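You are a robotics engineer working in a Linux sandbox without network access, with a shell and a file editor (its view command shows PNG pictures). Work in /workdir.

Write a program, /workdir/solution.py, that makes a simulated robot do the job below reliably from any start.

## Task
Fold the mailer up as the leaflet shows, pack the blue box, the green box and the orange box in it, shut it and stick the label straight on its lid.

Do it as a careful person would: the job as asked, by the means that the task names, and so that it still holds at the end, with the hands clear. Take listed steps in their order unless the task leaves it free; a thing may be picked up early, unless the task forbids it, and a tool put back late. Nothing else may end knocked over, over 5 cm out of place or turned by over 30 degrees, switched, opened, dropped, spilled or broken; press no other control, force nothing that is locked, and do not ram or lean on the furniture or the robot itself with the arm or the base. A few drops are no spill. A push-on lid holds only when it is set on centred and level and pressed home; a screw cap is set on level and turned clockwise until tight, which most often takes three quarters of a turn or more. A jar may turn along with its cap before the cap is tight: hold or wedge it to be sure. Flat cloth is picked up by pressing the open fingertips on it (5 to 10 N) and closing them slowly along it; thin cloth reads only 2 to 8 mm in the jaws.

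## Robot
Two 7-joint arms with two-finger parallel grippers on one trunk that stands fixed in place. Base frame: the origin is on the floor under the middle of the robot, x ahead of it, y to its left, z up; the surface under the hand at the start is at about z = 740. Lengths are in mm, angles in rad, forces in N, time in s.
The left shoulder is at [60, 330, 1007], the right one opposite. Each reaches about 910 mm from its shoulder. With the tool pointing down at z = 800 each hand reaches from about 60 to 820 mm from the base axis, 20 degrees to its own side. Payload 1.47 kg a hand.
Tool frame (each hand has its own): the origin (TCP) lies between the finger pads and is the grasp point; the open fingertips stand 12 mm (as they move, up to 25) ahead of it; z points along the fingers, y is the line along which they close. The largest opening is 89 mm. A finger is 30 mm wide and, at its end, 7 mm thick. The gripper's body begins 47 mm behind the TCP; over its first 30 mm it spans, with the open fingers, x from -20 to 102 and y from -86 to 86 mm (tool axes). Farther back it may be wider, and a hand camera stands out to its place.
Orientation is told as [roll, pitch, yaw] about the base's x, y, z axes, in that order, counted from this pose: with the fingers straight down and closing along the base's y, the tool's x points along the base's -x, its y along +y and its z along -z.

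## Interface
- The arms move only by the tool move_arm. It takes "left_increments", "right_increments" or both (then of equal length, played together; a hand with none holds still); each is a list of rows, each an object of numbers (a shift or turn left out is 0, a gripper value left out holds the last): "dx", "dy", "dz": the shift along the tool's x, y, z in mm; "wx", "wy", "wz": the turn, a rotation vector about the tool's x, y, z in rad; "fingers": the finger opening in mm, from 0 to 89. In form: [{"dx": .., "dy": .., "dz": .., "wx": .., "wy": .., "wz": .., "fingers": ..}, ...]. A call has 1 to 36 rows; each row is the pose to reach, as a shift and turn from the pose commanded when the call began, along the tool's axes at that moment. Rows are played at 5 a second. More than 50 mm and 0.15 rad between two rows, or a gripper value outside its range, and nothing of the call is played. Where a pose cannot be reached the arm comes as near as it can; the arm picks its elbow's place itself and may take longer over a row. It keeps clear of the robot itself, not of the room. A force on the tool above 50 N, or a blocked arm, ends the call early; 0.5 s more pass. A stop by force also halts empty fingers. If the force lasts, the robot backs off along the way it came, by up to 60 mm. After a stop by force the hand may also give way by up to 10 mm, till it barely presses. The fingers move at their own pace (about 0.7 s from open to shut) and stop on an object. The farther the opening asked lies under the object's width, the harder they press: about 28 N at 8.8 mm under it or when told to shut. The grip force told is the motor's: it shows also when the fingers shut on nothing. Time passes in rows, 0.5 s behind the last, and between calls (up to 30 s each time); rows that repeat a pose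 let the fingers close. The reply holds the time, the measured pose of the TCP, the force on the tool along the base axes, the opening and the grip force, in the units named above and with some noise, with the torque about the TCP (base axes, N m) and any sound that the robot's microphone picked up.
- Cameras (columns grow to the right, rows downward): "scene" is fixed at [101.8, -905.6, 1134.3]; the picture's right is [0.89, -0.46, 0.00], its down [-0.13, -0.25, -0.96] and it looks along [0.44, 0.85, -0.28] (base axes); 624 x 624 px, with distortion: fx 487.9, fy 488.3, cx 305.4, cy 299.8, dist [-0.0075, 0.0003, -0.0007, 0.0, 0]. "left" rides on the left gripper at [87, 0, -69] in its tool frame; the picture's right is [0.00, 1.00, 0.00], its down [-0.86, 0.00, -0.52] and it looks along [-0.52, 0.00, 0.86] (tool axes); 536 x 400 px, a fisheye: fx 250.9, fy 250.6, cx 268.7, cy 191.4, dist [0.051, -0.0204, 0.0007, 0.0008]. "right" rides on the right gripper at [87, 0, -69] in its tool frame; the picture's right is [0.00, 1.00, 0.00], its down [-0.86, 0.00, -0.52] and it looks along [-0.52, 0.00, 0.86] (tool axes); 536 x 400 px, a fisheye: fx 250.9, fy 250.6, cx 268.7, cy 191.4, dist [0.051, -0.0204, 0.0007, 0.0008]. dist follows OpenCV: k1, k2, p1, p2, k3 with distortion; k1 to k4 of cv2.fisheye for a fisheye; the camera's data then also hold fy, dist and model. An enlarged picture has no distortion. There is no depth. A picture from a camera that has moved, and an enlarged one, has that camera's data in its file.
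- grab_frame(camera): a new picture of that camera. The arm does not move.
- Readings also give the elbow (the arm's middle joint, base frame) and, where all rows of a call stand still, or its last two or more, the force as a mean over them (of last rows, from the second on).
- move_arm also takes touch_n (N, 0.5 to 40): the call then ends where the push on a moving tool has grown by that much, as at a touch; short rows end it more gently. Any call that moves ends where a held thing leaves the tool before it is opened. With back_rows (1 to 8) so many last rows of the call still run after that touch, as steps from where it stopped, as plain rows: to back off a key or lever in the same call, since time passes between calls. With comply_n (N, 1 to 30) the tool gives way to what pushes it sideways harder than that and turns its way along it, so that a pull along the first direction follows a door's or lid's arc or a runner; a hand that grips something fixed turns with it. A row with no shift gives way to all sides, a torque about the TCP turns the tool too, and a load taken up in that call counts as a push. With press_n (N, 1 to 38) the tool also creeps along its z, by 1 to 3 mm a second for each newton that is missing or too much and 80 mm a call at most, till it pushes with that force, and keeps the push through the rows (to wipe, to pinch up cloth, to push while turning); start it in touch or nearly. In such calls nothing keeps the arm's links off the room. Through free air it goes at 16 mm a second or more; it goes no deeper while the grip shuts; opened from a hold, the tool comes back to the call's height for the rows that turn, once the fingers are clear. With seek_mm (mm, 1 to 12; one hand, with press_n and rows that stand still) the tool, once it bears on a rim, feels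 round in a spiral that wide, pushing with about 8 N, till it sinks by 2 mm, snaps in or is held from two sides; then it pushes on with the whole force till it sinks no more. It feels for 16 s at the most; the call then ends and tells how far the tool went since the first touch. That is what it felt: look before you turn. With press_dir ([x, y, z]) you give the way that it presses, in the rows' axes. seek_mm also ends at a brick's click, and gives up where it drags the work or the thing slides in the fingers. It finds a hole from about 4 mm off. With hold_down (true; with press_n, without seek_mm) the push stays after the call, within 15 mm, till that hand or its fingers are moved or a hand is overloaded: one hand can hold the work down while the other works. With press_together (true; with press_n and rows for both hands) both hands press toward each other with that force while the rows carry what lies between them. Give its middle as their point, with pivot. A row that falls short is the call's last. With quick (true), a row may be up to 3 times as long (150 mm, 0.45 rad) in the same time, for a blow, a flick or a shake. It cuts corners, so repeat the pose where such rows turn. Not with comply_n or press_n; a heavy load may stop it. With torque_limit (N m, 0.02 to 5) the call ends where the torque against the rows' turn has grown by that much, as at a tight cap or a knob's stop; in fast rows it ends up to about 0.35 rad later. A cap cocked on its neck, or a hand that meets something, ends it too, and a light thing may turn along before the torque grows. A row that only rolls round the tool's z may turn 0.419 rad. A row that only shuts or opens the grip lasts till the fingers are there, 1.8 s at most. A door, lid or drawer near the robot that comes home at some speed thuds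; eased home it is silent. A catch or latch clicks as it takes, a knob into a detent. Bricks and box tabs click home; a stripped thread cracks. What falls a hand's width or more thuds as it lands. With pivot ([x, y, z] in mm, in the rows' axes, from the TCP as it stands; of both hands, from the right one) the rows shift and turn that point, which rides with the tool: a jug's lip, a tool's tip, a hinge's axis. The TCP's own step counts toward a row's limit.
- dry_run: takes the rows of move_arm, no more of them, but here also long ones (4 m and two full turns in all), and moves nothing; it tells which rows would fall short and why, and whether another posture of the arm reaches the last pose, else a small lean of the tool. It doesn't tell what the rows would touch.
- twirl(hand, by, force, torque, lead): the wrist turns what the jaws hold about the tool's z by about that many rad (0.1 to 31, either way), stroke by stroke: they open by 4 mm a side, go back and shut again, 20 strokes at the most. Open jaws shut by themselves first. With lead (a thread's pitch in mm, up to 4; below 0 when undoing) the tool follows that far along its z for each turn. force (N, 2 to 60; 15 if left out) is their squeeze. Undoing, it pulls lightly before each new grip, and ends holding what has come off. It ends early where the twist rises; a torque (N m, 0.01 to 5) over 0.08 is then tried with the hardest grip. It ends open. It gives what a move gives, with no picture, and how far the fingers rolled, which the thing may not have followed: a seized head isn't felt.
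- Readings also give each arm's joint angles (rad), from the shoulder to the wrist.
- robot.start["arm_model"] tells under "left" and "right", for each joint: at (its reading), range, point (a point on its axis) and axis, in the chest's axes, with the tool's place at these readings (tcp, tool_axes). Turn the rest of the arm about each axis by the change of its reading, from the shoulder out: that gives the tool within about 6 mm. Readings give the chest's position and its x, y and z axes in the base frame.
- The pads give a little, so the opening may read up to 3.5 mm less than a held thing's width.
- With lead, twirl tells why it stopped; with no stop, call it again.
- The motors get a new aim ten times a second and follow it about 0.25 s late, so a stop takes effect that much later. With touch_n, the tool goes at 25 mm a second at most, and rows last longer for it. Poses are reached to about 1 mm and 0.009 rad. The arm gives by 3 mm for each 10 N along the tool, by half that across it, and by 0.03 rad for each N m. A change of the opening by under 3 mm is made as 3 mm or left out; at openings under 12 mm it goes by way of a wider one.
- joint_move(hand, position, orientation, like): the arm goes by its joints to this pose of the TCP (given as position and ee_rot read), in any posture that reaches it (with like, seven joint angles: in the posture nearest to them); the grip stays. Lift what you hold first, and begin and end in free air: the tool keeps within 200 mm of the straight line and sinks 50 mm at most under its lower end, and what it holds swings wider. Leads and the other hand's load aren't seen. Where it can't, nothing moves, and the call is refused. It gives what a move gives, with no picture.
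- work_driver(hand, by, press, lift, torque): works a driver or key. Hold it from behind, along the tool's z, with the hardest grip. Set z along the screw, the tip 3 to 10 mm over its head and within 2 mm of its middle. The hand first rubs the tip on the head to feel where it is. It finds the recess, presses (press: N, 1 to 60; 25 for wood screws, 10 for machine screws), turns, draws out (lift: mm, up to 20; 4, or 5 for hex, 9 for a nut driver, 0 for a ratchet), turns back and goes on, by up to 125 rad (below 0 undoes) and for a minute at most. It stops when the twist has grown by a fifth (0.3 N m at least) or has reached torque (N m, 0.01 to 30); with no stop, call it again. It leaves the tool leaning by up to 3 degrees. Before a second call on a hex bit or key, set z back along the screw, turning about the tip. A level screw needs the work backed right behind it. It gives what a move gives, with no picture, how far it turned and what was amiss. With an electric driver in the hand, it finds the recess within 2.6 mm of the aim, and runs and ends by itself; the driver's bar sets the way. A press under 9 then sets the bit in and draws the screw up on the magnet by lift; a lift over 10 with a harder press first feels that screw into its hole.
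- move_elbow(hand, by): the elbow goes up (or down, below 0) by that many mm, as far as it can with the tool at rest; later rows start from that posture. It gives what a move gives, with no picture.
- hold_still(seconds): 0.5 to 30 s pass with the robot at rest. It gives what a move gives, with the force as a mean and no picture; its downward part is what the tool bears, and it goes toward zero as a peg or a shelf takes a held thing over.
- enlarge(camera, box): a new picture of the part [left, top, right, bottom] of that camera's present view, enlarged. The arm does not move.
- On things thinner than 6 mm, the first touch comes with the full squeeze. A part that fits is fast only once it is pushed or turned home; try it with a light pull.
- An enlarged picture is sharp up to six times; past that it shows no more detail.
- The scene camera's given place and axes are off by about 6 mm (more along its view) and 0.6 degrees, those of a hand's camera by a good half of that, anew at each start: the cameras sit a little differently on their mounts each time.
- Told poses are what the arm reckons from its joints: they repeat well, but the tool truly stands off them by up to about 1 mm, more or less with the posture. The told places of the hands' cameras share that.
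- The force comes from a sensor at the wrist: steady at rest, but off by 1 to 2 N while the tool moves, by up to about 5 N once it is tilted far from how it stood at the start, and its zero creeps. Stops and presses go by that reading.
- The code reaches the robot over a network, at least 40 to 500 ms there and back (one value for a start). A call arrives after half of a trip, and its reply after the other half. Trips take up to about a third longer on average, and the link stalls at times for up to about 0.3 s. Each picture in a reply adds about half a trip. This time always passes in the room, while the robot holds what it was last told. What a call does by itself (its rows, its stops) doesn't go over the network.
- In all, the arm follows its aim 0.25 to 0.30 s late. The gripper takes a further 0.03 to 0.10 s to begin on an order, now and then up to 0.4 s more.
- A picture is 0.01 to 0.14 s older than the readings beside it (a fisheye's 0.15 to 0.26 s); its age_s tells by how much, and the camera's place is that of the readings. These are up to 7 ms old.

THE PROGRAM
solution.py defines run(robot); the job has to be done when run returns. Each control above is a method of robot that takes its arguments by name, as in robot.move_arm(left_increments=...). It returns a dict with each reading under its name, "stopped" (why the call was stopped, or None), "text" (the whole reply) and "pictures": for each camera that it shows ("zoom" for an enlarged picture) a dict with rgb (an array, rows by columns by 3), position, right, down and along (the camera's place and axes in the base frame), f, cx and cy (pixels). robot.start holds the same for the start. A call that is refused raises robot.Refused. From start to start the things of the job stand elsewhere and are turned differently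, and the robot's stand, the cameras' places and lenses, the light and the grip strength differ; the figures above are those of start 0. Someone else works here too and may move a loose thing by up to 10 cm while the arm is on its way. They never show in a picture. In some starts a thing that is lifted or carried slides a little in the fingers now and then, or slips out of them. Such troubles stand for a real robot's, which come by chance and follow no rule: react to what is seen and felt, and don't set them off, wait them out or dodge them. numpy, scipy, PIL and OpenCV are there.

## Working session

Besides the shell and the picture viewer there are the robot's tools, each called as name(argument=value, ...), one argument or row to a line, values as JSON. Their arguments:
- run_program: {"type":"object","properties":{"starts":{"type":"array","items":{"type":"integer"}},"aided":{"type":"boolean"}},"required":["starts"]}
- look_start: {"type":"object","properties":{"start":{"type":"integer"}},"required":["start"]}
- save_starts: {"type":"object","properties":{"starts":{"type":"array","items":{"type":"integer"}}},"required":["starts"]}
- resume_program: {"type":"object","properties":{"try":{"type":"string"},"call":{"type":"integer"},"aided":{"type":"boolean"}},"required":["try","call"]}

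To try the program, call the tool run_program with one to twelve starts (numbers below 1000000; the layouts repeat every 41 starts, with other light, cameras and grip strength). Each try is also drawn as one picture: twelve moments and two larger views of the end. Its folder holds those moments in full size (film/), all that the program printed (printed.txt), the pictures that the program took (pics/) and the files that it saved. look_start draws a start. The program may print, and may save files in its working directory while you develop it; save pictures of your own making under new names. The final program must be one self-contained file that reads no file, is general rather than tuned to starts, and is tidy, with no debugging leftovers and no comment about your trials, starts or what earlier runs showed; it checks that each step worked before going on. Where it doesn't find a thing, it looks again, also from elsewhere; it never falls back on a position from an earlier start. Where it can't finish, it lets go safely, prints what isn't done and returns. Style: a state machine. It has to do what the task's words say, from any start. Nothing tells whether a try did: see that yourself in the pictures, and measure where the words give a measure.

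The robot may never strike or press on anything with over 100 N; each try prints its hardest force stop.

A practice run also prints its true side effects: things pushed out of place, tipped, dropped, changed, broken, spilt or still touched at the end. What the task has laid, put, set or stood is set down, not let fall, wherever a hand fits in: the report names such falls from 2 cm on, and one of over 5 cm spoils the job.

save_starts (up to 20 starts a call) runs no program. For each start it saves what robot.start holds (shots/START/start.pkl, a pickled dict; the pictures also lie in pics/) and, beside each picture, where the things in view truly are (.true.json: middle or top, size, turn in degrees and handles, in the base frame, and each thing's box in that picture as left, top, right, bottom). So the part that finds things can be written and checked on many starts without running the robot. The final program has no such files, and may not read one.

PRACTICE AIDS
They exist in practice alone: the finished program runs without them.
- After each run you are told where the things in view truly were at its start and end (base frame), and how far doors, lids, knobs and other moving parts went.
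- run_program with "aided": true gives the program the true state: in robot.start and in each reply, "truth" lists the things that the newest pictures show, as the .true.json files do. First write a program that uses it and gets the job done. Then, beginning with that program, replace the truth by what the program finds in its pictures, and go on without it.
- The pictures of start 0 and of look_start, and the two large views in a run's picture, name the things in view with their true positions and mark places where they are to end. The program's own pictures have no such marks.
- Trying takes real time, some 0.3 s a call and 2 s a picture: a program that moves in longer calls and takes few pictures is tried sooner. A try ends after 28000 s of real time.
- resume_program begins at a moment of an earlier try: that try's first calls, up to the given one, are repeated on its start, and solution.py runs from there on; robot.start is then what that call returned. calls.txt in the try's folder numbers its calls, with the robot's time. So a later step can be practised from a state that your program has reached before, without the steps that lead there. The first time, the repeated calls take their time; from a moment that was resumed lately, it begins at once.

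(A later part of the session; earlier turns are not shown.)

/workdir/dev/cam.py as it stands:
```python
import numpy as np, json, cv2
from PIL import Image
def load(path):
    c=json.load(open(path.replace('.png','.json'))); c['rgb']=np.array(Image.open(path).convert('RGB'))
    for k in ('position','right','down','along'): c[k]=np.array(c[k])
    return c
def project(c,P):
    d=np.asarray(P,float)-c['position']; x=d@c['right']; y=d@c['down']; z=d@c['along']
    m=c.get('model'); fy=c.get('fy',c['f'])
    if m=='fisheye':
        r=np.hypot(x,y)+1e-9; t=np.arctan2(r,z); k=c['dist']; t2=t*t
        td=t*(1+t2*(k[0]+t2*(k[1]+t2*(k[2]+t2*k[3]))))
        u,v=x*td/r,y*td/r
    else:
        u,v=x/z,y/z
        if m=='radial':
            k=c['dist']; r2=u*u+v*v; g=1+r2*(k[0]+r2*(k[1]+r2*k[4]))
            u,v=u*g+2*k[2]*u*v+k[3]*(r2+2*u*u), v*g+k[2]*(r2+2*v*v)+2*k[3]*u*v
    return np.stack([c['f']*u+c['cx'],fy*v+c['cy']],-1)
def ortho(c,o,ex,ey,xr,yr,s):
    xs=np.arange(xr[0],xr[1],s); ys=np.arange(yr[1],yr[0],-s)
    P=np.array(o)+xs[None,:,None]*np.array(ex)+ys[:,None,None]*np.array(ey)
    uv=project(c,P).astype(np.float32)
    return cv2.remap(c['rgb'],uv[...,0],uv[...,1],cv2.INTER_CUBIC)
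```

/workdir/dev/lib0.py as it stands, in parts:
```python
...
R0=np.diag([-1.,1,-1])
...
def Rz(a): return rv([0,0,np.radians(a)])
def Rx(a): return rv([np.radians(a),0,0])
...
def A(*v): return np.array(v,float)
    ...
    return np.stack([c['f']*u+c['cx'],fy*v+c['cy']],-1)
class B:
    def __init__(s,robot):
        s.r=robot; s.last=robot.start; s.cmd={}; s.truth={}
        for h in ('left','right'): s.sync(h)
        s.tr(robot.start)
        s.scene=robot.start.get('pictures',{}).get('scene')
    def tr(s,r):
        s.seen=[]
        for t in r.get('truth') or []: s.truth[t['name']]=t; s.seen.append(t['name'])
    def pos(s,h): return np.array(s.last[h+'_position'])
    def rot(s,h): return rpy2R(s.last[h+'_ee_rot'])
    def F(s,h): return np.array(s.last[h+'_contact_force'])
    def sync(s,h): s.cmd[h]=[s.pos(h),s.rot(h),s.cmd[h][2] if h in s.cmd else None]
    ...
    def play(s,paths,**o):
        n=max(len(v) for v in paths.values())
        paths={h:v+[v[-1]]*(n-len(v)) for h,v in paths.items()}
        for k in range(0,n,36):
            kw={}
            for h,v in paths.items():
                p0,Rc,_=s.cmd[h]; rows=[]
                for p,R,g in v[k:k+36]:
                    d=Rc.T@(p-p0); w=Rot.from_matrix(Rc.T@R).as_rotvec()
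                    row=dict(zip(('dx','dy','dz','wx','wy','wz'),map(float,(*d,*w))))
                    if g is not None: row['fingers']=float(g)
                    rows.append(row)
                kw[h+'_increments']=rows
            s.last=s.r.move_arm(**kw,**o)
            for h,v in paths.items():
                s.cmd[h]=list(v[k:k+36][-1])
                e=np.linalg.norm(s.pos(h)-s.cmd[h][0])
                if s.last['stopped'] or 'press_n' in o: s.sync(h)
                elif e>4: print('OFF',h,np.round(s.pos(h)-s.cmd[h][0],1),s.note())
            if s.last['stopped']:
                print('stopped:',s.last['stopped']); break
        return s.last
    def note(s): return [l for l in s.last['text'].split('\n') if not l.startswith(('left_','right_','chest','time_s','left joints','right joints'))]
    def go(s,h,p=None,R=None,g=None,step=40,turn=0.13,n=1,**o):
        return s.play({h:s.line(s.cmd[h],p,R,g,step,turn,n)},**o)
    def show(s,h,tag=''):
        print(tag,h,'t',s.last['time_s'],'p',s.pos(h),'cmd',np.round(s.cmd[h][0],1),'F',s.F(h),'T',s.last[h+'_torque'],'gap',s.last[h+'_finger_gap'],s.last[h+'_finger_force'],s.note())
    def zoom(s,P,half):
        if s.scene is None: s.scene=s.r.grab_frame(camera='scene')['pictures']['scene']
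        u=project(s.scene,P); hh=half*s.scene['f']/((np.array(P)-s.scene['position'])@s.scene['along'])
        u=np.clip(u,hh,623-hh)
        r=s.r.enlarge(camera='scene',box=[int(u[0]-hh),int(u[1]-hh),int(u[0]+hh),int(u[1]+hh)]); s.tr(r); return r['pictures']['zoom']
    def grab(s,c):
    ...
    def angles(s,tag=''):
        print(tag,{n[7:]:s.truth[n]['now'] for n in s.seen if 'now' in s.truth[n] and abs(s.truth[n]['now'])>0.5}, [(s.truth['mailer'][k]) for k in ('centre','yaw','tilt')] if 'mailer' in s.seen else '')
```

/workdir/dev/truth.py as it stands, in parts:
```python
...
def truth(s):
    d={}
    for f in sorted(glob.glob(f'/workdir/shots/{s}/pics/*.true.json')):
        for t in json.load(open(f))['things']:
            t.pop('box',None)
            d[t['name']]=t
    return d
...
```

run_program(
  starts=[2],
)

```text
start 2: the program ran to its end; ended at 68 s after 42 calls; force stops 0; side effects: none; picture: runs/004_start2/film.png
truly, at the start (base frame, mm): mailer middle [397.0, 21.0, 741.0], turned -94.0 degrees; blue box middle [382.0, 446.0, 748.0], turned 178.0 degrees; mailer inside top [401.0, 20.0, 743.0], turned -94.0 degrees; green box middle [332.0, 324.0, 748.0], turned 17.0 degrees; orange box middle [476.0, 324.0, 748.0], turned 42.0 degrees; label middle [483.0, -234.0, 800.0], turned -122.0 degrees; mailer back wall middle [484.0, 15.0, 741.0], turned to -0.0 degrees (shut 90.0, open 0.0); mailer right back ear middle [474.0, -98.0, 741.0], turned to 0.0 degrees (shut 90.0, open 0.0); mailer right outer wall middle [388.0, -108.0, 741.0], turned to -0.0 degrees (shut 90.0, open 0.0); mailer lid middle [569.0, 9.0, 741.0], turned to -0.0 degrees (shut 90.0, open 0.0); mailer right lid wing middle [560.0,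 -99.0, 741.0], turned to 0.0 degrees (shut 90.0, open 0.0); mailer right wall top middle [385.0, -147.0, 741.0], turned to -0.0 degrees (shut 90.0, open 0.0); mailer front wall middle [310.0, 27.0, 741.0], turned to 0.0 degrees (shut 90.0, open 0.0); mailer left back ear middle [490.0, 127.0, 741.0], turned to 0.0 degrees (shut 90.0, open 0.0); mailer right front ear middle [303.0, -86.0, 741.0], turned to -0.0 degrees (shut 90.0, open 0.0); mailer right inner wall middle [382.0, -184.0, 741.0], turned to -0.0 degrees (shut 90.0, open 0.0)
truly, at the end (base frame, mm): mailer middle [397.0, 21.0, 741.0], turned -94.0 degrees; blue box middle [382.0, 446.0, 748.0], turned 178.0 degrees; mailer inside top [401.0, 20.0, 743.0], turned -94.0 degrees; green box middle [332.0, 324.0, 748.0], turned 17.0 degrees; orange box middle [476.0, 324.0, 748.0], turned 42.0 degrees; label middle [483.0, -234.0, 800.0], turned -122.0 degrees; mailer left lid wing middle [575.0, 117.0, 742.0], turned to -0.0 degrees (shut 90.0, open 0.0); mailer left inner wall middle [411.0, 226.0, 741.0], turned to 0.0 degrees (shut 90.0, open 0.0); mailer left back ear middle [490.0, 127.0, 742.0], turned to 0.0 degrees (shut 90.0, open 0.0); mailer left wall top middle [408.0, 188.0, 741.0], turned to -0.0 degrees (shut 90.0, open 0.0); label feeder middle [524.0, -259.0, 775.0], turned -122.0 degrees; mailer left outer wall middle [406.0, 149.0, 741.0], turned to 0.0 degrees (shut 90.0, open 0.0); mailer right inner wall middle [382.0, -184.0, 741.0], turned to -0.0 degrees (shut 90.0, open 0.0); mailer right wall top middle [385.0, -147.0, 741.0], turned to -0.0 degrees (shut 90.0, open 0.0); mailer lid middle [569.0, 9.0, 742.0], turned to -0.0 degrees (shut 90.0, open 0.0); mailer right outer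 wall middle [388.0, -108.0, 741.0], turned to 0.0 degrees (shut 90.0, open 0.0)
truly, parts that move: mailer back wall turns from 90 (shut) to 0 (open) degrees: -0 at the start, -0 to -0 on the way, 0 at the end; mailer right back ear turns from 90 (shut) to 0 (open) degrees: 0 at the start, 0 to 0 on the way, 0 at the end; mailer right outer wall turns from 90 (shut) to 0 (open) degrees: -0 at the start, -0 to -0 on the way, 0 at the end; mailer lid turns from 90 (shut) to 0 (open) degrees: -0 at the start, -0 to -0 on the way, -0 at the end; mailer right lid wing turns from 90 (shut) to 0 (open) degrees: 0 at the start, 0 to 0 on the way, 0 at the end; mailer right wall top turns from 90 (shut) to 0 (open) degrees: -0 at the start, -0 to -0 on the way, -0 at the end; mailer front wall turns from 90 (shut) to 0 (open) degrees: 0 at the start, 0 to 0 on the way, 0 at the end; mailer left back ear turns from 90 (shut) to 0 (open) degrees: 0 at the start, 0 to 0 on the way, 0 at the end
rce on the tool changed by as much as was asked; the commanded pose now lies on the row's line, as far along as the tool got"]
70 left t 40.5 p [599.8 329.5 758.5] cmd [599.8 329.5 758.5] F [-0.2 -0.1  0.4] T [0.01, 0.0, 0.0] gap 70.1 0.6 []
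stopped: stopped in row 9 (left hand): the force on the tool changed by as much as was asked; the commanded pose now lies on the row's line, as far along as the tool got
50 left t 46.0 p [599.6 330.1 762.7] cmd [599.6 330.1 762.7] F [0.1 0.1 0.3] T [0.02, 0.01, 0.0] gap 49.9 0.0 ["stopped in row 9 (left hand): the force on the tool changed by as much as was asked; the commanded pose now lies on the row's line, as far along as the tool got"]
50 left t 47.4 p [599.7 330.1 762.7] cmd [599.6 330.1 762.7] F [-0.2 -0.1  0. ] T [0.04, 0.0, 0.0] gap 49.9 0.0 []
stopped: stopped in row 7 (left hand): the force on the tool changed by as much as was asked; the commanded pose now lies on the row's line, as far along as the tool got
30 left t 52.6 p [600.1 330.  764.8] cmd [600.1 330.  764.8] F [-0.1 -0.2  0.3] T [0.05, -0.01, -0.01] gap 30.0 0.1 ["stopped in row 7 (left hand): the force on the tool changed by as much as was asked; the commanded pose now lies on the row's line, as far along as the tool got"]
30 left t 53.9 p [600.1 330.  764.8] cmd [600.1 330.  764.8] F [-0.1 -0.3 -0.1] T [0.05, -0.01, -0.01] gap 30.0 0.0 []
stopped: stopped in row 7 (left hand): the force on the tool changed by as much as was asked; the commanded pose now lies on the row's line, as far along as the tool got
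15 left t 59.2 p [600.  330.  764.9] cmd [600.  330.  764.9] F [-0.1 -0.2  0.2] T [0.04, 0.01, 0.0] gap 14.9 0.0 ["stopped in row 7 (left hand): the force on the tool changed by as much as was asked; the commanded pose now lies on the row's line, as far along as the tool got"]
15 left t 60.4 p [600.  330.  764.9] cmd [600.  330.  764.9] F [-0.1 -0.4  0.1] T [0.05, -0.01, 0.0] gap 14.9 0.2 []
stopped: stopped in row 8 (left hand): the force on the tool changed by as much as was asked; the commanded pose now lies on the row's line, as far along as the tool got
0 left t 65.8 p [600.3 329.6 764.2] cmd [600.3 329.6 764.2] F [ 0.  -0.3  0.6] T [0.05, 0.01, 0.0] gap 0.0 22.8 ["stopped in row 8 (left hand): the force on the tool changed by as much as was asked; the commanded pose now lies on the row's line, as far along as the tool got"]
0 left t 67.0 p [600.4 329.6 764.3] cmd [600.3 329.6 764.2] F [ 0.1 -0.3  0.2] T [0.05, 0.02, 0.01] gap 0.0 22.8 []
```

```bash
cd /workdir; head -c 2500 runs/004_start2/printed.txt | cut -c1-200; ls runs/004_start2/pics/*zoom.png; cat > dev/mont.py <<'EOF'
import sys,glob
from PIL import Image, ImageDraw
def mont(files,out,cols=3,w=520):
    ims=[Image.open(f).convert('RGB') for f in files]
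    h=max(int(i.size[1]*w/i.size[0]) for i in ims)
    M=Image.new('RGB',(w*min(cols,len(ims)),h*((len(ims)+cols-1)//cols)))
    for k,(i,f) in enumerate(zip(ims,files)):
        i=i.resize((w,int(i.size[1]*w/i.size[0])),Image.LANCZOS); ImageDraw.Draw(i).text((3,3),f.split('/')[-1][:-4],fill=(255,0,0)); M.paste(i,((k%cols)*w,(k//cols)*h))
    M.save(out)
if __name__=='__main__':
    # mont.py run pattern cols w [from:to]
    run=sorted(glob.glob('/workdir/runs/*'),key=lambda s:int(s.split('/')[-1].split('_')[0]))[-1] if sys.argv[1]=='-' else glob.glob(f'/workdir/runs/{sys.argv[1]}*')[0]
    fs=sorted(f for f in glob.glob(f'{run}/pics/*{sys.argv[2]}*.png') if '/000_' not in f)
    if len(sys.argv)>5: fs=eval(f'fs[{sys.argv[5]}]') if ':' in sys.argv[5] else [fs[int(i)] for i in sys.argv[5].split(',')]
    print(run,len(fs)); mont(fs,'/workdir/dev/m.png',int(sys.argv[3]),int(sys.argv[4]))
EOF
cd dev; python3 -c "
from cam import *
import glob
fs=sorted(glob.glob('../runs/004_start2/pics/*zoom.png'))
P=np.array([480,430,900.]); 
ims=[]
for k,f in enumerate(fs):
    c=load(f); v=P-c['position']; v[2]=0; v/=np.linalg.norm(v); e=np.array([v[1],-v[0],0])
    if k%4==3: xr,yr,s=(-52,52),(-40,64),0.2
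    else: xr,yr,s=(-130,130),(-50,210),0.5
    im=ortho(c,P,e,[0,0,1],xr,yr,s); im=(255*(im/255.)**0.6).astype(np.uint8)
    st=10 if k%4==3 else 25
    for x in range(-200,201,st):
        u=int((x-xr[0])/s); w=int((yr[1]-x)/s)
        for y in range(-200,201,st): cv2.circle(im,(u,int((yr[1]-y)/s)),1,(255,0,0) if x and y else (0,255,0),-1)
    ims.append(im[:520,:520])
Image.fromarray(np.vstack([np.hstack([ims[0],ims[2],ims[3]]),np.hstack([ims[4],ims[6],ims[7]])])).save('m.png')
"
```

```text
-65.88810387616151
 left t 5.7 p [479.8 430.5 900.2] cmd [480. 430. 900.] F [ 0.1 -0.2 -0.4] T [0.04, 0.02, 0.0] gap 88.8 0.1 []
 left t 8.3 p [479.7 430.5 900.1] cmd [480. 430. 900.] F [ 0.  -0.2 -0.5] T [0.03, 0.0, 0.0] gap 40.1 0.1 []
 left t 11.0 p [479.7 430.5 900.1] cmd [480. 430. 900.] F [ 0.1 -0.2 -0.2] T [0.04, 0.02, 0.0] gap 0.0 23.0 []
 left t 16.1 p [479.7 430.1 899.7] cmd [480. 430. 900.] F [ 0.1 -0.2 -0.3] T [0.03, 0.02, 0.0] gap 88.8 0.0 []
 left t 18.7 p [479.7 430.2 899.7] cmd [480. 430. 900.] F [ 0.  -0.1 -0.2] T [0.01, 0.01, 0.01] gap 40.1 0.0 []
 left t 21.1 p [479.7 430.1 899.7] cmd [480. 430. 900.] F [ 0.  -0.1 -0.4] T [0.02, 0.0, 0.0] gap 0.0 22.6 []
OFF left [-1.223e+02 -5.600e+01 -1.000e-01] []
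OFF left [-1.227e+02 -5.640e+01 -1.000e-01] []
stopped: stopped in row 13 (left hand): the force on the tool changed by as much as was asked; the commanded pose now lies on the row's line, as far along as the tool got
89 left t 31.3 p [478.  274.3 755.1] cmd [478.  274.3 755.1] F [ 0.1 -0.1  0.4] T [0.03, 0.02, -0.01] gap 88.8 0.0 ["stopped in row 13 (left hand): the force on the tool changed by as much as was aske
89 left t 32.5 p [478.  274.3 755.2] cmd [478.  274.3 755.1] F [ 0.1 -0.2  0.3] T [0.02, 0.02, 0.01] gap 88.8 0.1 []
stopped: stopped in row 11 (left hand): the force on the tool changed by as much as was asked; the commanded pose now lies on the row's line, as far along as the tool got
70 left t 39.2 p [599.8 329.5 758.5] cmd [599.8 329.5 758.5] F [ 0.2 -0.4  0.7] T [0.06, 0.02, -0.01] gap 70.1 0.3 ["stopped in row 11 (left hand): the force on the tool changed by as much as was aske
70 left t 40.5 p [599.8 329.5 758.5] cmd [599.8 329.5 758.5] F [-0.2 -0.1  0.4] T [0.01, 0.0, 0.0] gap 70.1 0.6 []
stopped: stopped in row 9 (left hand): the force on the tool changed by as much as was asked; the commanded pose now lies on the row's line, as far along as the tool got
50 left t 46.0 p [599.6 330.1 762.7] cmd [599.6 330.1 762.7] F [0.1 0.1 0.3] T [0.02, 0.01, 0.0] gap 49.9 0.0 ["stopped in row 9 (left hand): the force on the tool changed by as much as was asked; the
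50 left t 47.4 p [599.7 330.1 762.7] cmd [599.6 330.1 762.7] F [-0.2 -0.1  0. ] T [0.04, 0.0, 0.0] gap 49.9 0.0 []
stopped: stopped in row 7 (l
runs/004_start2/pics/005_zoom.png
runs/004_start2/pics/007_zoom.png
runs/004_start2/pics/010_zoom.png
runs/004_start2/pics/011_zoom.png
runs/004_start2/pics/015_zoom.png
runs/004_start2/pics/017_zoom.png
runs/004_start2/pics/020_zoom.png
runs/004_start2/pics/021_zoom.png
```

View /workdir/dev/m.png

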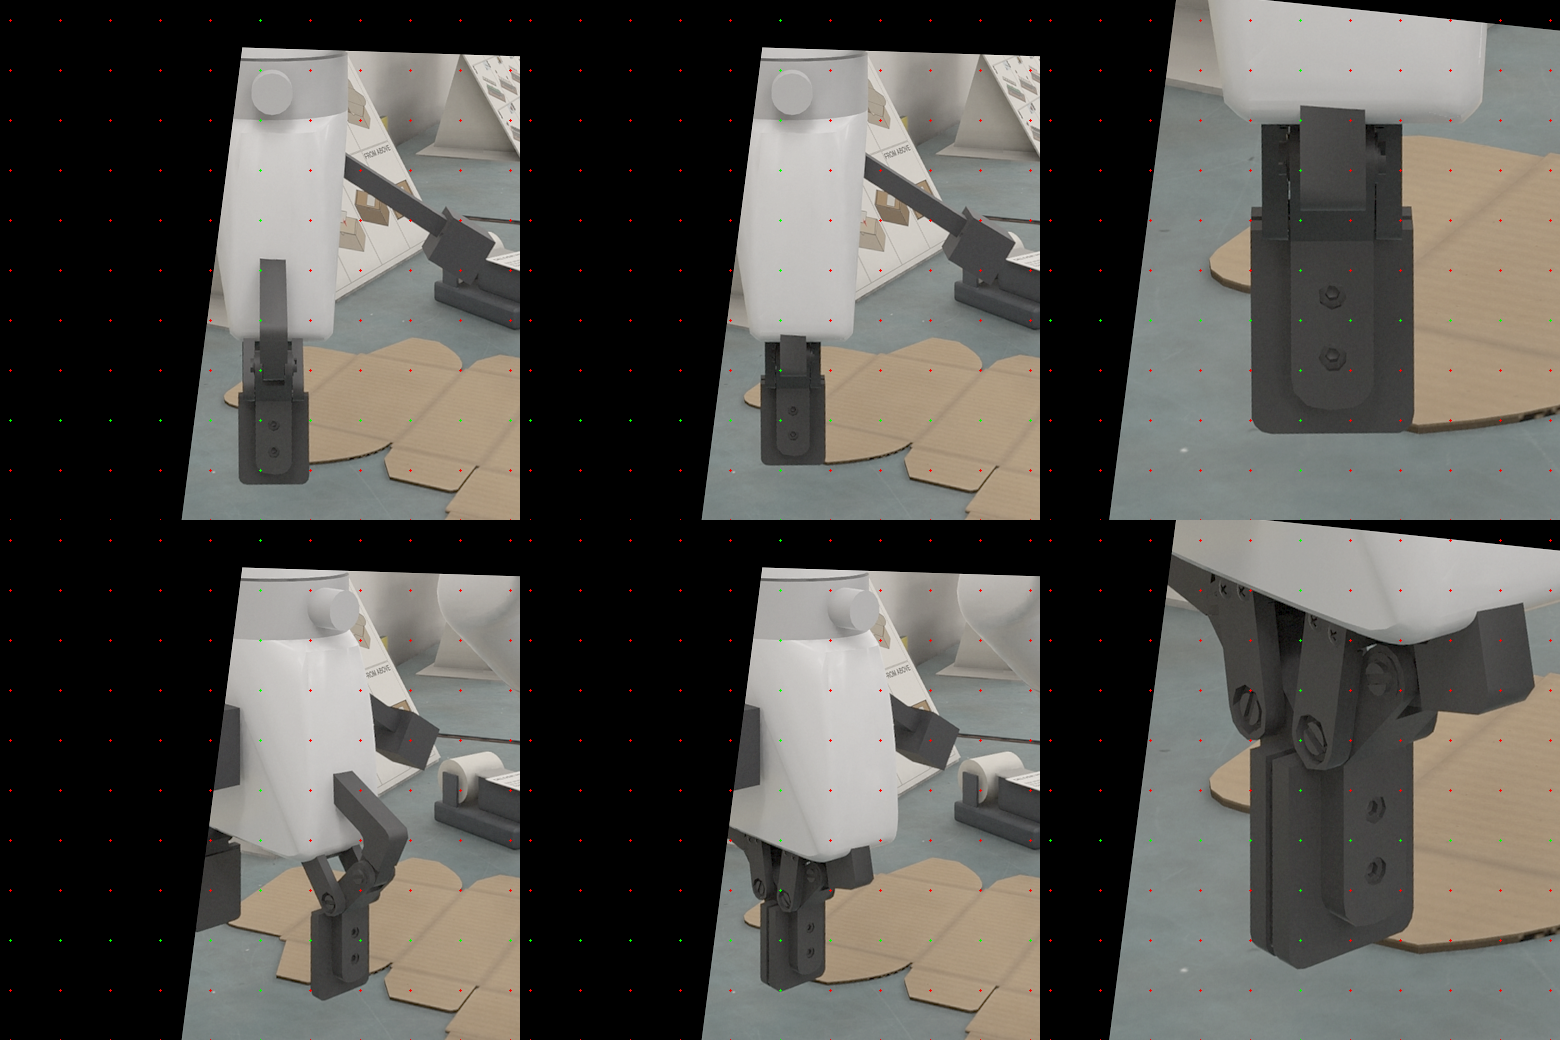

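```bash
cd /workdir; python3 - <<'EOF'
s=open('dev/lib0.py').read()
s=s.replace("""                elif e>4: print('OFF',h,np.round(s.pos(h)-s.cmd[h][0],1),s.note())
            if s.last['stopped']:
                print('stopped:',s.last['stopped']); break""","""                elif s.note():
                    print('NOTE',h,np.round(s.pos(h)-s.cmd[h][0],1),s.last[h+'_joint angles'],s.note())
                    if e>4 or Rot.from_matrix(s.rot(h).T@s.cmd[h][1]).magnitude()>0.05: s.sync(h)
            if s.last['stopped']:
                if 'as was asked' not in s.last['stopped']: print('stopped:',s.last['stopped'])
                break""")
s=s.replace("""s.last[h+'_finger_force'],s.note())""","""s.last[h+'_finger_force'],[n[:60] for n in s.note()])""")
s+='''
def tip(g): return -30+np.sqrt(55**2-(g/2-9.03)**2)
def frame(b):
    m=b.truth['mailer']; c=np.array(m['centre']); c[2]=740; Rm=Rz(m['yaw'])
    return (lambda x,y,z: c+Rm@A(x,y,z)),Rm
'''
open('dev/lib0.py','w').write(s)
EOF
cat > dev/e2.py <<'EOF'
def run(robot):
    b=B(robot); M,Rm=frame(b); Rm0=Rm@Rz(90)   # robot-like axes: x to lid, y to left
    RL=Rm0@Rx(-25)@R0
    b.go('right',M(200,0,200),R0,0)
    b.go('left',M(-45,10,100),Rm0@Rx(-25)@Rz(90)@R0,0); b.show('left'); print(b.last['text'])
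    RL=b.cmd['left'][1]
    b.go('left',M(-45,10,10)-RL[:,2]*24)
    b.go('left',n=5,press_n=15,press_dir=list(RL.T@A(0,0,-1)),hold_down=True); b.show('left','hold')
    RR=Rm0@Rz(-90)@R0
    b.go('right',M(70,-140,100),RR,0); b.show('right')
    b.go('right',M(70,-140,30))
    b.go('right',M(70,-140,20),step=1.5,touch_n=1.5); b.show('right','table')
    z=b.pos('right')[2]-740+0.4
    b.go('right',M(70,-140,z))
    b.go('right',M(70,-120,z),step=1,touch_n=3); b.show('right','edge')
    b.zoom(M(40,-90,30),110); b.angles()
    p=Rm.T@(b.pos('right')-M(0,0,0)); print(p)
    for dy,dz in ((0.7,0),(0.7,1),(0.8,3),(1.2,6),(2,10),(4,18),(8,25)):
        b.go('right',M(70,p[1]+dy,z+dz),n=2); b.show('right',(dy,dz))
        if dz in (3,10,25): b.zoom(M(40,-90,30),110); b.angles()
EOF
cat dev/lib0.py dev/e2.py > solution.py
```

```text
(no output)
```

run_program(
  starts=[12],
  aided=true,
)

```text
start 12: the program ran to its end; ended at 29 s after 20 calls; force stops 0; side effects: sp mailer is still touched; picture: runs/005_start12/film.png
truly, at the start (base frame, mm): mailer middle [434.0, 20.0, 741.0], turned -87.0 degrees; blue box middle [360.0, 339.0, 748.0], turned -10.0 degrees; mailer inside top [438.0, 20.0, 743.0], turned -87.0 degrees; green box middle [389.0, 405.0, 748.0], turned 3.0 degrees; orange box middle [527.0, 235.0, 748.0], turned -66.0 degrees; label middle [474.0, -331.0, 800.0], turned -63.0 degrees; mailer left inner wall middle [422.0, 225.0, 741.0], turned to -0.0 degrees (shut 90.0, open 0.0); mailer left wall top middle [424.0, 187.0, 741.0], turned to -0.0 degrees (shut 90.0, open 0.0); mailer left outer wall middle [427.0, 149.0, 741.0], turned to -0.0 degrees (shut 90.0, open 0.0); mailer left back ear middle [513.0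, 137.0, 741.0], turned to 0.0 degrees (shut 90.0, open 0.0); mailer left front ear middle [342.0, 128.0, 741.0], turned to -0.0 degrees (shut 90.0, open 0.0); mailer left lid wing middle [599.0, 137.0, 741.0], turned to 0.0 degrees (shut 90.0, open 0.0); mailer right front ear middle [354.0, -98.0, 741.0], turned to -0.0 degrees (shut 90.0, open 0.0); mailer right outer wall middle [441.0, -109.0, 741.0], turned to -0.0 degrees (shut 90.0, open 0.0); mailer back wall middle [521.0, 25.0, 741.0], turned to -0.0 degrees (shut 90.0, open 0.0); mailer front wall middle [347.0, 15.0, 741.0], turned to 0.0 degrees (shut 90.0, open 0.0)
truly, at the end (base frame, mm): mailer middle [434.0, 20.0, 741.0], turned -87.0 degrees; blue box middle [360.0, 339.0, 748.0], turned -10.0 degrees; mailer inside top [438.0, 20.0, 743.0], turned -87.0 degrees; green box middle [389.0, 405.0, 748.0], turned 3.0 degrees; orange box middle [527.0, 235.0, 748.0], turned -66.0 degrees; label middle [474.0, -331.0, 800.0], turned -63.0 degrees; mailer right front ear middle [355.0, -98.0, 742.0], turned to -0.0 degrees (shut 90.0, open 0.0); mailer left outer wall middle [427.0, 148.0, 741.0], turned to 0.0 degrees (shut 90.0, open 0.0); mailer front wall middle [348.0, 15.0, 742.0], turned to 0.6 degrees (shut 90.0, open 0.0); mailer back wall middle [521.0, 24.0, 741.0], turned to 0.0 degrees (shut 90.0, open 0.0); mailer left back ear middle [513.0, 137.0, 742.0], turned to 0.0 degrees (shut 90.0, open 0.0); mailer left front ear middle [342.0, 127.0, 742.0], turned to 0.0 degrees (shut 90.0, open 0.0); mailer left wall top middle [425.0, 187.0, 742.0], turned to -0.0 degrees (shut 90.0, open 0.0); mailer right outer wall middle [441.0, -109.0, 741.0], turned to -0.0 degrees (shut 90.0, open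 0.0); mailer left inner wall middle [423.0, 225.0, 742.0], turned to -0.0 degrees (shut 90.0, open 0.0); mailer right wall top middle [444.0, -148.0, 742.0], turned to -0.0 degrees (shut 90.0, open 0.0)
truly, parts that move: mailer left inner wall turns from 90 (shut) to 0 (open) degrees: -0 at the start, -0 to -0 on the way, -0 at the end; mailer left wall top turns from 90 (shut) to 0 (open) degrees: -0 at the start, -0 to -0 on the way, -0 at the end; mailer left outer wall turns from 90 (shut) to 0 (open) degrees: -0 at the start, -0 to -0 on the way, 0 at the end; mailer left back ear turns from 90 (shut) to 0 (open) degrees: 0 at the start, 0 to 0 on the way, 0 at the end; mailer left front ear turns from 90 (shut) to 0 (open) degrees: -0 at the start, -0 to -0 on the way, 0 at the end; mailer left lid wing turns from 90 (shut) to 0 (open) degrees: 0 at the start, 0 to 0 on the way, 0 at the end; mailer right front ear turns from 90 (shut) to 0 (open) degrees: -0 at the start, -0 to -0 on the way, -0 at the end; mailer right outer wall turns from 90 (shut) to 0 (open) degrees: -0 at the start, -0 to -0 on the way, -0 at the end
] gap 0.0 16.5 []
time_s: 5.2
left_position: [441.2, 64.9, 839.9]
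left_ee_rot: [0.003, 0.432, 1.623]
left_contact_force: [0.2, 0.2, -0.1]
left_torque: [-0.03, 0.03, -0.01]
left_finger_gap: 0.0
left_finger_force: 16.5
left_joint angles: [0.728, 0.093, -0.213, 2.403, 0.796, 0.55, -1.67]
left_elbow: [125.9, 285.9, 1293.7]
right_position: [444.3, -179.9, 939.8]
right_ee_rot: [-0.002, 0.003, -0.003]
right_contact_force: [0.0, -0.3, 0.0]
right_torque: [0.05, -0.01, 0.0]
right_finger_gap: 0.0
right_finger_force: 19.8
right_joint angles: [0.525, -0.157, -0.147, 2.29, -0.028, 1.011, -2.744]
right_elbow: [68.9, -334.1, 1305.1]
left joints allow a turn about the tool's z of: [1.396, -4.712]
chest position: [0.1, 0.0, 1007.1]
chest axes: [[1.0, 0.0, 0.0], [0.0, 1.0, 0.0], [0.0, 0.0, 1.0]]
hold left t 8.1 p [441.5  75.7 770.8] cmd [441.5  75.7 770.8] F [-4.9  2.9 14.7] T [0.13, 0.16, 0.02] gap 0.0 19.3 []
 right t 11.2 p [297.5 -57.1 840.2] cmd [297.9 -57.2 840. ] F [-0.5 -0.1  0.1] T [0.02, -0.06, 0.0] gap 0.0 19.5 []
table right t 14.4 p [297.1 -57.1 764.2] cmd [297.1 -57.1 764.2] F [-0.1  0.  -0.1] T [-0.01, -0.02, 0.0] gap 0.0 19.7 ['stopped in row 6 (right hand): the force on the tool changed']
edge right t 19.2 p [309.8 -57.  764.4] cmd [309.8 -57.  764.4] F [-0.5 -0.4 -0.3] T [0.04, 0.06, -0.01] gap 0.0 18.6 ['stopped in row 15 (right hand): the force on the tool change']
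 {} [[434.0, 20.0, 741.0], -87.0, 0]
[  70.39434841 -128.05965685   24.4       ]
(0.7, 0) right t 20.7 p [310.  -56.9 764.2] cmd [310.5 -56.6 764.6] F [-2.3 -1.5  0.3] T [0.02, 0.05, -0.01] gap 0.0 19.5 []
(0.7, 1) right t 21.9 p [310.1 -56.9 764.7] cmd [310.5 -56.6 765.6] F [-2.3 -1.7 -0.6] T [0.02, 0.09, -0.02] gap 0.0 18.9 []
(0.8, 3) right t 23.0 p [310.3 -56.8 767.1] cmd [310.6 -56.6 767.6] F [-2.6 -1.5 -0.9] T [0.01, 0.02, -0.02] gap 0.0 18.5 []
 {'front wall': 2.3} [[434.0, 20.0, 741.0], -87.0, 0]
(1.2, 6) right t 24.6 p [311.8 -56.  771.2] cmd [311.  -56.5 770.6] F [-0.1 -0.1 -0.3] T [0.01, -0.01, 0.0] gap 0.0 19.3 []
(2, 10) right t 25.8 p [311.8 -56.7 774.5] cmd [311.8 -56.5 774.6] F [-0.3 -0.2 -0.2] T [0.03, -0.04, 0.0] gap 0.0 19.1 []
 {'front wall': 0.6} [[434.0, 20.0, 741.0], -87.0, 0]
(4, 18) right t 27.3 p [313.6 -56.3 782.7] cmd [313.8 -56.4 782.6] F [-0.2 -0.1 -0.1] T [0.02, -0.03, 0.0] gap 0.0 19.2 []
(8, 25) right t 28.4 p [318.1 -56.  789.2] cmd [317.8 -56.2 789.6] F [-0.1 -0.1  0. ] T [0.03, -0.01, 0.0] gap 0.0 19.5 []
 {'front wall': 0.6} [[434.0, 20.0, 741.0], -87.0, 0]
```

```bash
cd /workdir; cat $(ls -d runs/* | tail -1)/printed.txt | cut -c1-260; python3 dev/mont.py - zoom 4 400
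```

```text
 left t 5.2 p [441.2  64.9 839.9] cmd [441.6  65.5 840. ] F [ 0.2  0.2 -0.1] T [-0.03, 0.03, -0.01] gap 0.0 16.5 []
time_s: 5.2
left_position: [441.2, 64.9, 839.9]
left_ee_rot: [0.003, 0.432, 1.623]
left_contact_force: [0.2, 0.2, -0.1]
left_torque: [-0.03, 0.03, -0.01]
left_finger_gap: 0.0
left_finger_force: 16.5
left_joint angles: [0.728, 0.093, -0.213, 2.403, 0.796, 0.55, -1.67]
left_elbow: [125.9, 285.9, 1293.7]
right_position: [444.3, -179.9, 939.8]
right_ee_rot: [-0.002, 0.003, -0.003]
right_contact_force: [0.0, -0.3, 0.0]
right_torque: [0.05, -0.01, 0.0]
right_finger_gap: 0.0
right_finger_force: 19.8
right_joint angles: [0.525, -0.157, -0.147, 2.29, -0.028, 1.011, -2.744]
right_elbow: [68.9, -334.1, 1305.1]
left joints allow a turn about the tool's z of: [1.396, -4.712]
chest position: [0.1, 0.0, 1007.1]
chest axes: [[1.0, 0.0, 0.0], [0.0, 1.0, 0.0], [0.0, 0.0, 1.0]]
hold left t 8.1 p [441.5  75.7 770.8] cmd [441.5  75.7 770.8] F [-4.9  2.9 14.7] T [0.13, 0.16, 0.02] gap 0.0 19.3 []
 right t 11.2 p [297.5 -57.1 840.2] cmd [297.9 -57.2 840. ] F [-0.5 -0.1  0.1] T [0.02, -0.06, 0.0] gap 0.0 19.5 []
table right t 14.4 p [297.1 -57.1 764.2] cmd [297.1 -57.1 764.2] F [-0.1  0.  -0.1] T [-0.01, -0.02, 0.0] gap 0.0 19.7 ['stopped in row 6 (right hand): the force on the tool changed']
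edge right t 19.2 p [309.8 -57.  764.4] cmd [309.8 -57.  764.4] F [-0.5 -0.4 -0.3] T [0.04, 0.06, -0.01] gap 0.0 18.6 ['stopped in row 15 (right hand): the force on the tool change']
 {} [[434.0, 20.0, 741.0], -87.0, 0]
[  70.39434841 -128.05965685   24.4       ]
(0.7, 0) right t 20.7 p [310.  -56.9 764.2] cmd [310.5 -56.6 764.6] F [-2.3 -1.5  0.3] T [0.02, 0.05, -0.01] gap 0.0 19.5 []
(0.7, 1) right t 21.9 p [310.1 -56.9 764.7] cmd [310.5 -56.6 765.6] F [-2.3 -1.7 -0.6] T [0.02, 0.09, -0.02] gap 0.0 18.9 []
(0.8, 3) right t 23.0 p [310.3 -56.8 767.1] cmd [310.6 -56.6 767.6] F [-2.6 -1.5 -0.9] T [0.01, 0.02, -0.02] gap 0.0 18.5 []
 {'front wall': 2.3} [[434.0, 20.0, 741.0], -87.0, 0]
(1.2, 6) right t 24.6 p [311.8 -56.  771.2] cmd [311.  -56.5 770.6] F [-0.1 -0.1 -0.3] T [0.01, -0.01, 0.0] gap 0.0 19.3 []
(2, 10) right t 25.8 p [311.8 -56.7 774.5] cmd [311.8 -56.5 774.6] F [-0.3 -0.2 -0.2] T [0.03, -0.04, 0.0] gap 0.0 19.1 []
 {'front wall': 0.6} [[434.0, 20.0, 741.0], -87.0, 0]
(4, 18) right t 27.3 p [313.6 -56.3 782.7] cmd [313.8 -56.4 782.6] F [-0.2 -0.1 -0.1] T [0.02, -0.03, 0.0] gap 0.0 19.2 []
(8, 25) right t 28.4 p [318.1 -56.  789.2] cmd [317.8 -56.2 789.6] F [-0.1 -0.1  0. ] T [0.03, -0.01, 0.0] gap 0.0 19.5 []
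 {'front wall': 0.6} [[434.0, 20.0, 741.0], -87.0, 0]
/workdir/runs/005_start12 4
```

View /workdir/dev/m.png

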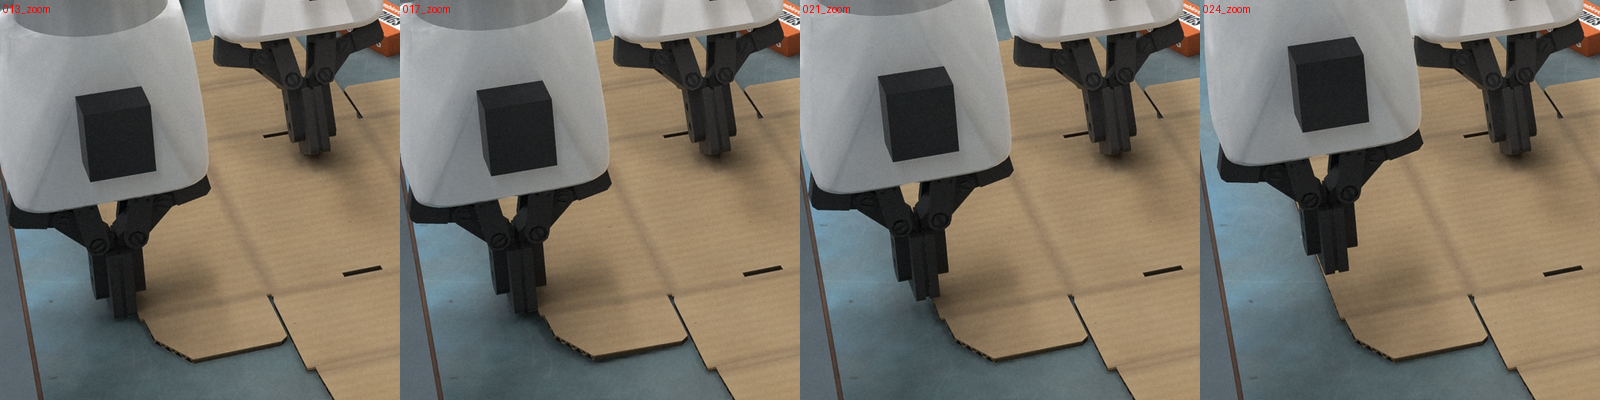

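```bash
cd /workdir; python3 - <<'EOF'
s=open('dev/lib0.py').read()
s=s.replace("class B:","""import builtins
_log=open('log.txt','w')
def print(*a): builtins.print(*a,file=_log,flush=True)
class B:""")
s=s.replace("""print(tag,h,'t',s.last['time_s'],'p',s.pos(h),'cmd',np.round(s.cmd[h][0],1),'F',s.F(h),'T',s.last[h+'_torque'],'gap',s.last[h+'_finger_gap'],s.last[h+'_finger_force'],[n[:60] for n in s.note()])""",
"""print(tag,h[0],'#%d'%s.r._n,'p',np.round(s.loc(s.pos(h)),1).tolist(),'err',np.round(s.Rm.T@(s.pos(h)-s.cmd[h][0]),1).tolist(),'F',np.round(s.Rm.T@s.F(h),1).tolist(),'g',s.last[h+'_finger_gap'],*[n[:50] for n in s.note()])""")
s=s.replace("s.r=robot; s.last","s.Rm=np.eye(3); s.c=np.zeros(3); s.loc=lambda p:s.Rm.T@(p-s.c)\n        s.r=robot; s.last")
s=s.replace("Rm=Rz(m['yaw'])\n","Rm=Rz(m['yaw']); b.Rm=Rm; b.c=c\n")
s=s.replace("s.r._n","s.n").replace("s.last=s.r.move_arm(**kw,**o)","s.last=s.r.move_arm(**kw,**o); s.n+=1").replace("s.Rm=np.eye(3);","s.n=0; s.Rm=np.eye(3);").replace("s.tr(r); return","s.n+=1; s.tr(r); return")
open('dev/lib0.py','w').write(s)
EOF
cat > dev/last.sh <<'EOF'
#!/bin/bash
d=$(ls -d /workdir/runs/* | sort -V | tail -1); echo $d; cat $d/log.txt | cut -c1-${1:-220}
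EOF
chmod +x dev/last.sh
cat > dev/e2.py <<'EOF'
def run(robot):
    b=B(robot); M,Rm=frame(b); Rm0=Rm@Rz(90)   # robot-like axes: x to lid, y to left
    b.go('right',M(200,0,200),R0,0)
    RL=Rm0@Rx(-35)@Rz(90)@R0
    b.go('left',M(-20,20,100),RL,0)
    b.go('left',M(-20,20,15)-RL[:,2]*24)
    b.go('left',n=5,press_n=30,press_dir=list(RL.T@A(0,0,-1)),hold_down=True); b.show('left','hold')
    RR=Rm0@Rz(-90)@R0
    X=45
    b.go('right',M(X,-140,100),RR,0)
    b.go('right',M(X,-135,30))
    b.go('right',M(X,-135,20),step=1.5,touch_n=1.5); b.show('right','table')
    z=b.pos('right')[2]-740+0.1
    b.go('right',M(X,-135,z))
    b.go('right',M(X,-120,z),step=1,touch_n=3); b.show('right','edge')
    p=b.loc(b.pos('right')); L=71
    def pose(th,tilt,slide,pre):
        t=np.radians(th); R=Rm@Rx(tilt)@Rm.T@RR
        e=A(X,p[1]+6+L*(1-np.cos(t)),z-24+2+L*np.sin(t))+pre*A(0,np.cos(t),-np.sin(t))
        return [M(*e)+Rm@Rx(tilt)@A(0,-6,22-slide),R,None]
    for th,tilt,slide,pre in ((0,0,0,2.2),(2,0,0,2.2),(5,0,0,2.2),(10,0,0,2),(15,5,0,2),(20,12,0,1.5),(25,20,0,1.5),(30,28,1,1.2),(35,35,2.5,1),(40,35,5,0.5)):
        b.go('right',*pose(th,tilt,slide,pre),n=3); b.show('right',(th,tilt))
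        if th in (5,20,40): b.zoom(M(40,-90,30),110); b.angles()
    for th in (30,20,10,0):
        b.go('right',*pose(th,35,5,-3 if th else -20),n=3); b.show('right',th)
        b.zoom(M(40,-90,30),110); b.angles()
    robot.hold_still(seconds=10); b.zoom(M(40,-90,30),110); b.angles()
EOF
cat dev/lib0.py dev/e2.py > solution.py
```

```text
(no output)
```

run_program(
  starts=[12],
  aided=true,
)

```text
start 12: the program ran to its end; ended at 51 s after 32 calls; force stops 0; side effects: pack bench is still touched; sp mailer is still touched; picture: runs/006_start12/film.png
truly, at the start (base frame, mm): mailer middle [434.0, 20.0, 741.0], turned -87.0 degrees; blue box middle [360.0, 339.0, 748.0], turned -10.0 degrees; mailer inside top [438.0, 20.0, 743.0], turned -87.0 degrees; green box middle [389.0, 405.0, 748.0], turned 3.0 degrees; orange box middle [527.0, 235.0, 748.0], turned -66.0 degrees; label middle [474.0, -331.0, 800.0], turned -63.0 degrees; mailer left inner wall middle [422.0, 225.0, 741.0], turned to -0.0 degrees (shut 90.0, open 0.0); mailer left wall top middle [424.0, 187.0, 741.0], turned to -0.0 degrees (shut 90.0, open 0.0); mailer left outer wall middle [427.0, 149.0, 741.0], turned to -0.0 degrees (shut 90.0, open 0.0); mailer left back ear middle [513.0, 137.0, 741.0], turned to 0.0 degrees (shut 90.0, open 0.0); mailer left front ear middle [342.0, 128.0, 741.0], turned to -0.0 degrees (shut 90.0, open 0.0); mailer left lid wing middle [599.0, 137.0, 741.0], turned to 0.0 degrees (shut 90.0, open 0.0); mailer right front ear middle [354.0, -98.0, 741.0], turned to -0.0 degrees (shut 90.0, open 0.0); mailer right outer wall middle [441.0, -109.0, 741.0], turned to -0.0 degrees (shut 90.0, open 0.0); mailer back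 wall middle [521.0, 25.0, 741.0], turned to -0.0 degrees (shut 90.0, open 0.0); mailer front wall middle [347.0, 15.0, 741.0], turned to 0.0 degrees (shut 90.0, open 0.0)
truly, at the end (base frame, mm): mailer middle [435.0, 19.0, 741.0], turned -87.0 degrees; blue box middle [360.0, 339.0, 748.0], turned -10.0 degrees; mailer inside top [439.0, 19.0, 743.0], turned -87.0 degrees; green box middle [389.0, 405.0, 748.0], turned 3.0 degrees; orange box middle [527.0, 235.0, 748.0], turned -66.0 degrees; label middle [474.0, -331.0, 800.0], turned -63.0 degrees; mailer back wall middle [522.0, 24.0, 741.0], turned to 0.0 degrees (shut 90.0, open 0.0); mailer front wall middle [348.0, 14.0, 741.0], turned to 0.0 degrees (shut 90.0, open 0.0); mailer right front ear middle [355.0, -98.0, 742.0], turned to -0.0 degrees (shut 90.0, open 0.0); mailer left outer wall middle [428.0, 148.0, 742.0], turned to 0.0 degrees (shut 90.0, open 0.0); mailer left back ear middle [514.0, 136.0, 742.0], turned to 0.0 degrees (shut 90.0, open 0.0); mailer left front ear middle [343.0, 127.0, 742.0], turned to 0.0 degrees (shut 90.0, open 0.0); mailer left wall top middle [426.0, 187.0, 742.0], turned to -0.0 degrees (shut 90.0, open 0.0); mailer lid middle [607.0, 28.0, 742.0], turned to -0.0 degrees (shut 90.0, open 0.0); mailer right back ear middle [526.0, -89.0, 742.0], turned to 0.0 degrees (shut 90.0, open 0.0); mailer right outer wall middle [442.0, -110.0, 741.0], turned to 0.0 degrees (shut 90.0, open 0.0)
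truly, parts that move: mailer left inner wall turns from 90 (shut) to 0 (open) degrees: -0 at the start, -0 to -0 on the way, -0 at the end; mailer left wall top turns from 90 (shut) to 0 (open) degrees: -0 at the start, -0 to -0 on the way, -0 at the end; mailer left outer wall turns from 90 (shut) to 0 (open) degrees: -0 at the start, -0 to -0 on the way, 0 at the end; mailer left back ear turns from 90 (shut) to 0 (open) degrees: 0 at the start, 0 to 0 on the way, 0 at the end; mailer left front ear turns from 90 (shut) to 0 (open) degrees: -0 at the start, -0 to -0 on the way, 0 at the end; mailer left lid wing turns from 90 (shut) to 0 (open) degrees: 0 at the start, 0 to 0 on the way, 0 at the end; mailer right front ear turns from 90 (shut) to 0 (open) degrees: -0 at the start, -0 to -0 on the way, -0 at the end; mailer right outer wall turns from 90 (shut) to 0 (open) degrees: -0 at the start, -0 to -0 on the way, 0 at the end
```

```bash
cd /workdir; dev/last.sh; python3 dev/mont.py - zoom 4 400
```

```text
/workdir/runs/006_start12
hold l #4 p [-33.6, 20.3, 30.8] err [0.0, 0.0, 0.0] F [-6.1, -10.2, 30.3] g 0.0
table r #7 p [44.8, -134.6, 24.1] err [0.0, 0.0, 0.0] F [-0.2, -0.2, -0.1] g 0.0 stopped in row 6 (right hand): the force on the to
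edge r #9 p [44.9, -132.4, 24.2] err [0.0, 0.0, 0.0] F [-0.0, -0.2, 0.1] g 0.0 stopped in row 5 (right hand): the force on the to
(0, 0) r #10 p [45.5, -130.2, 24.7] err [0.5, 0.1, 0.5] F [0.1, -0.2, -0.1] g 0.0
(2, 0) r #11 p [45.5, -130.1, 26.3] err [0.5, 0.1, -0.3] F [0.3, -0.4, 0.0] g 0.0
(5, 0) r #12 p [44.6, -130.2, 30.3] err [-0.4, -0.2, 0.1] F [0.2, -0.2, -0.2] g 0.0
 {} [[434.0, 19.0, 741.0], -87.0, 0]
(10, 0) r #14 p [45.6, -129.8, 36.4] err [0.6, -0.4, 0.2] F [0.0, 0.0, -0.1] g 0.0
(15, 5) r #15 p [45.2, -130.6, 41.4] err [0.2, -0.7, -0.1] F [0.3, -0.2, -0.1] g 0.0
(20, 12) r #16 p [46.1, -132.0, 46.1] err [1.1, -0.8, -0.1] F [0.3, -0.4, -0.2] g 0.0
 {} [[434.0, 19.0, 741.0], -87.0, 0]
(25, 20) r #18 p [44.8, -132.1, 49.2] err [-0.2, -0.5, -1.0] F [0.1, -0.2, -0.1] g 0.0
(30, 28) r #19 p [45.5, -132.2, 52.5] err [0.5, -1.1, -0.3] F [0.1, -0.5, -0.1] g 0.0
(35, 35) r #20 p [45.1, -129.9, 54.3] err [0.1, -1.1, -0.6] F [0.2, -0.1, -0.3] g 0.0
(40, 35) r #21 p [45.6, -125.2, 57.5] err [0.6, -1.1, -0.5] F [0.1, -0.2, 0.0] g 0.0
 {} [[434.0, 19.0, 741.0], -87.0, 0]
30 r #23 p [45.4, -135.2, 49.0] err [0.4, -1.0, -0.7] F [0.1, -0.3, 0.0] g 0.0
 {} [[434.0, 19.0, 741.0], -87.0, 0]
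20 r #25 p [45.4, -140.5, 37.3] err [0.4, -0.8, -0.7] F [0.0, 0.0, -0.3] g 0.0
 {} [[434.0, 19.0, 741.0], -87.0, 0]
10 r #27 p [45.0, -144.3, 24.9] err [0.0, -1.3, -0.6] F [0.3, -0.1, -0.1] g 0.0
 {} [[435.0, 19.0, 741.0], -87.0, 0]
0 r #29 p [43.5, -152.5, 21.8] err [-1.5, 8.6, 9.1] F [3.6, 11.1, 19.7] g 0.0
 {} [[435.0, 19.0, 741.0], -87.0, 0]
 {} [[435.0, 19.0, 741.0], -87.0, 0]
/workdir/runs/006_start12 8
```

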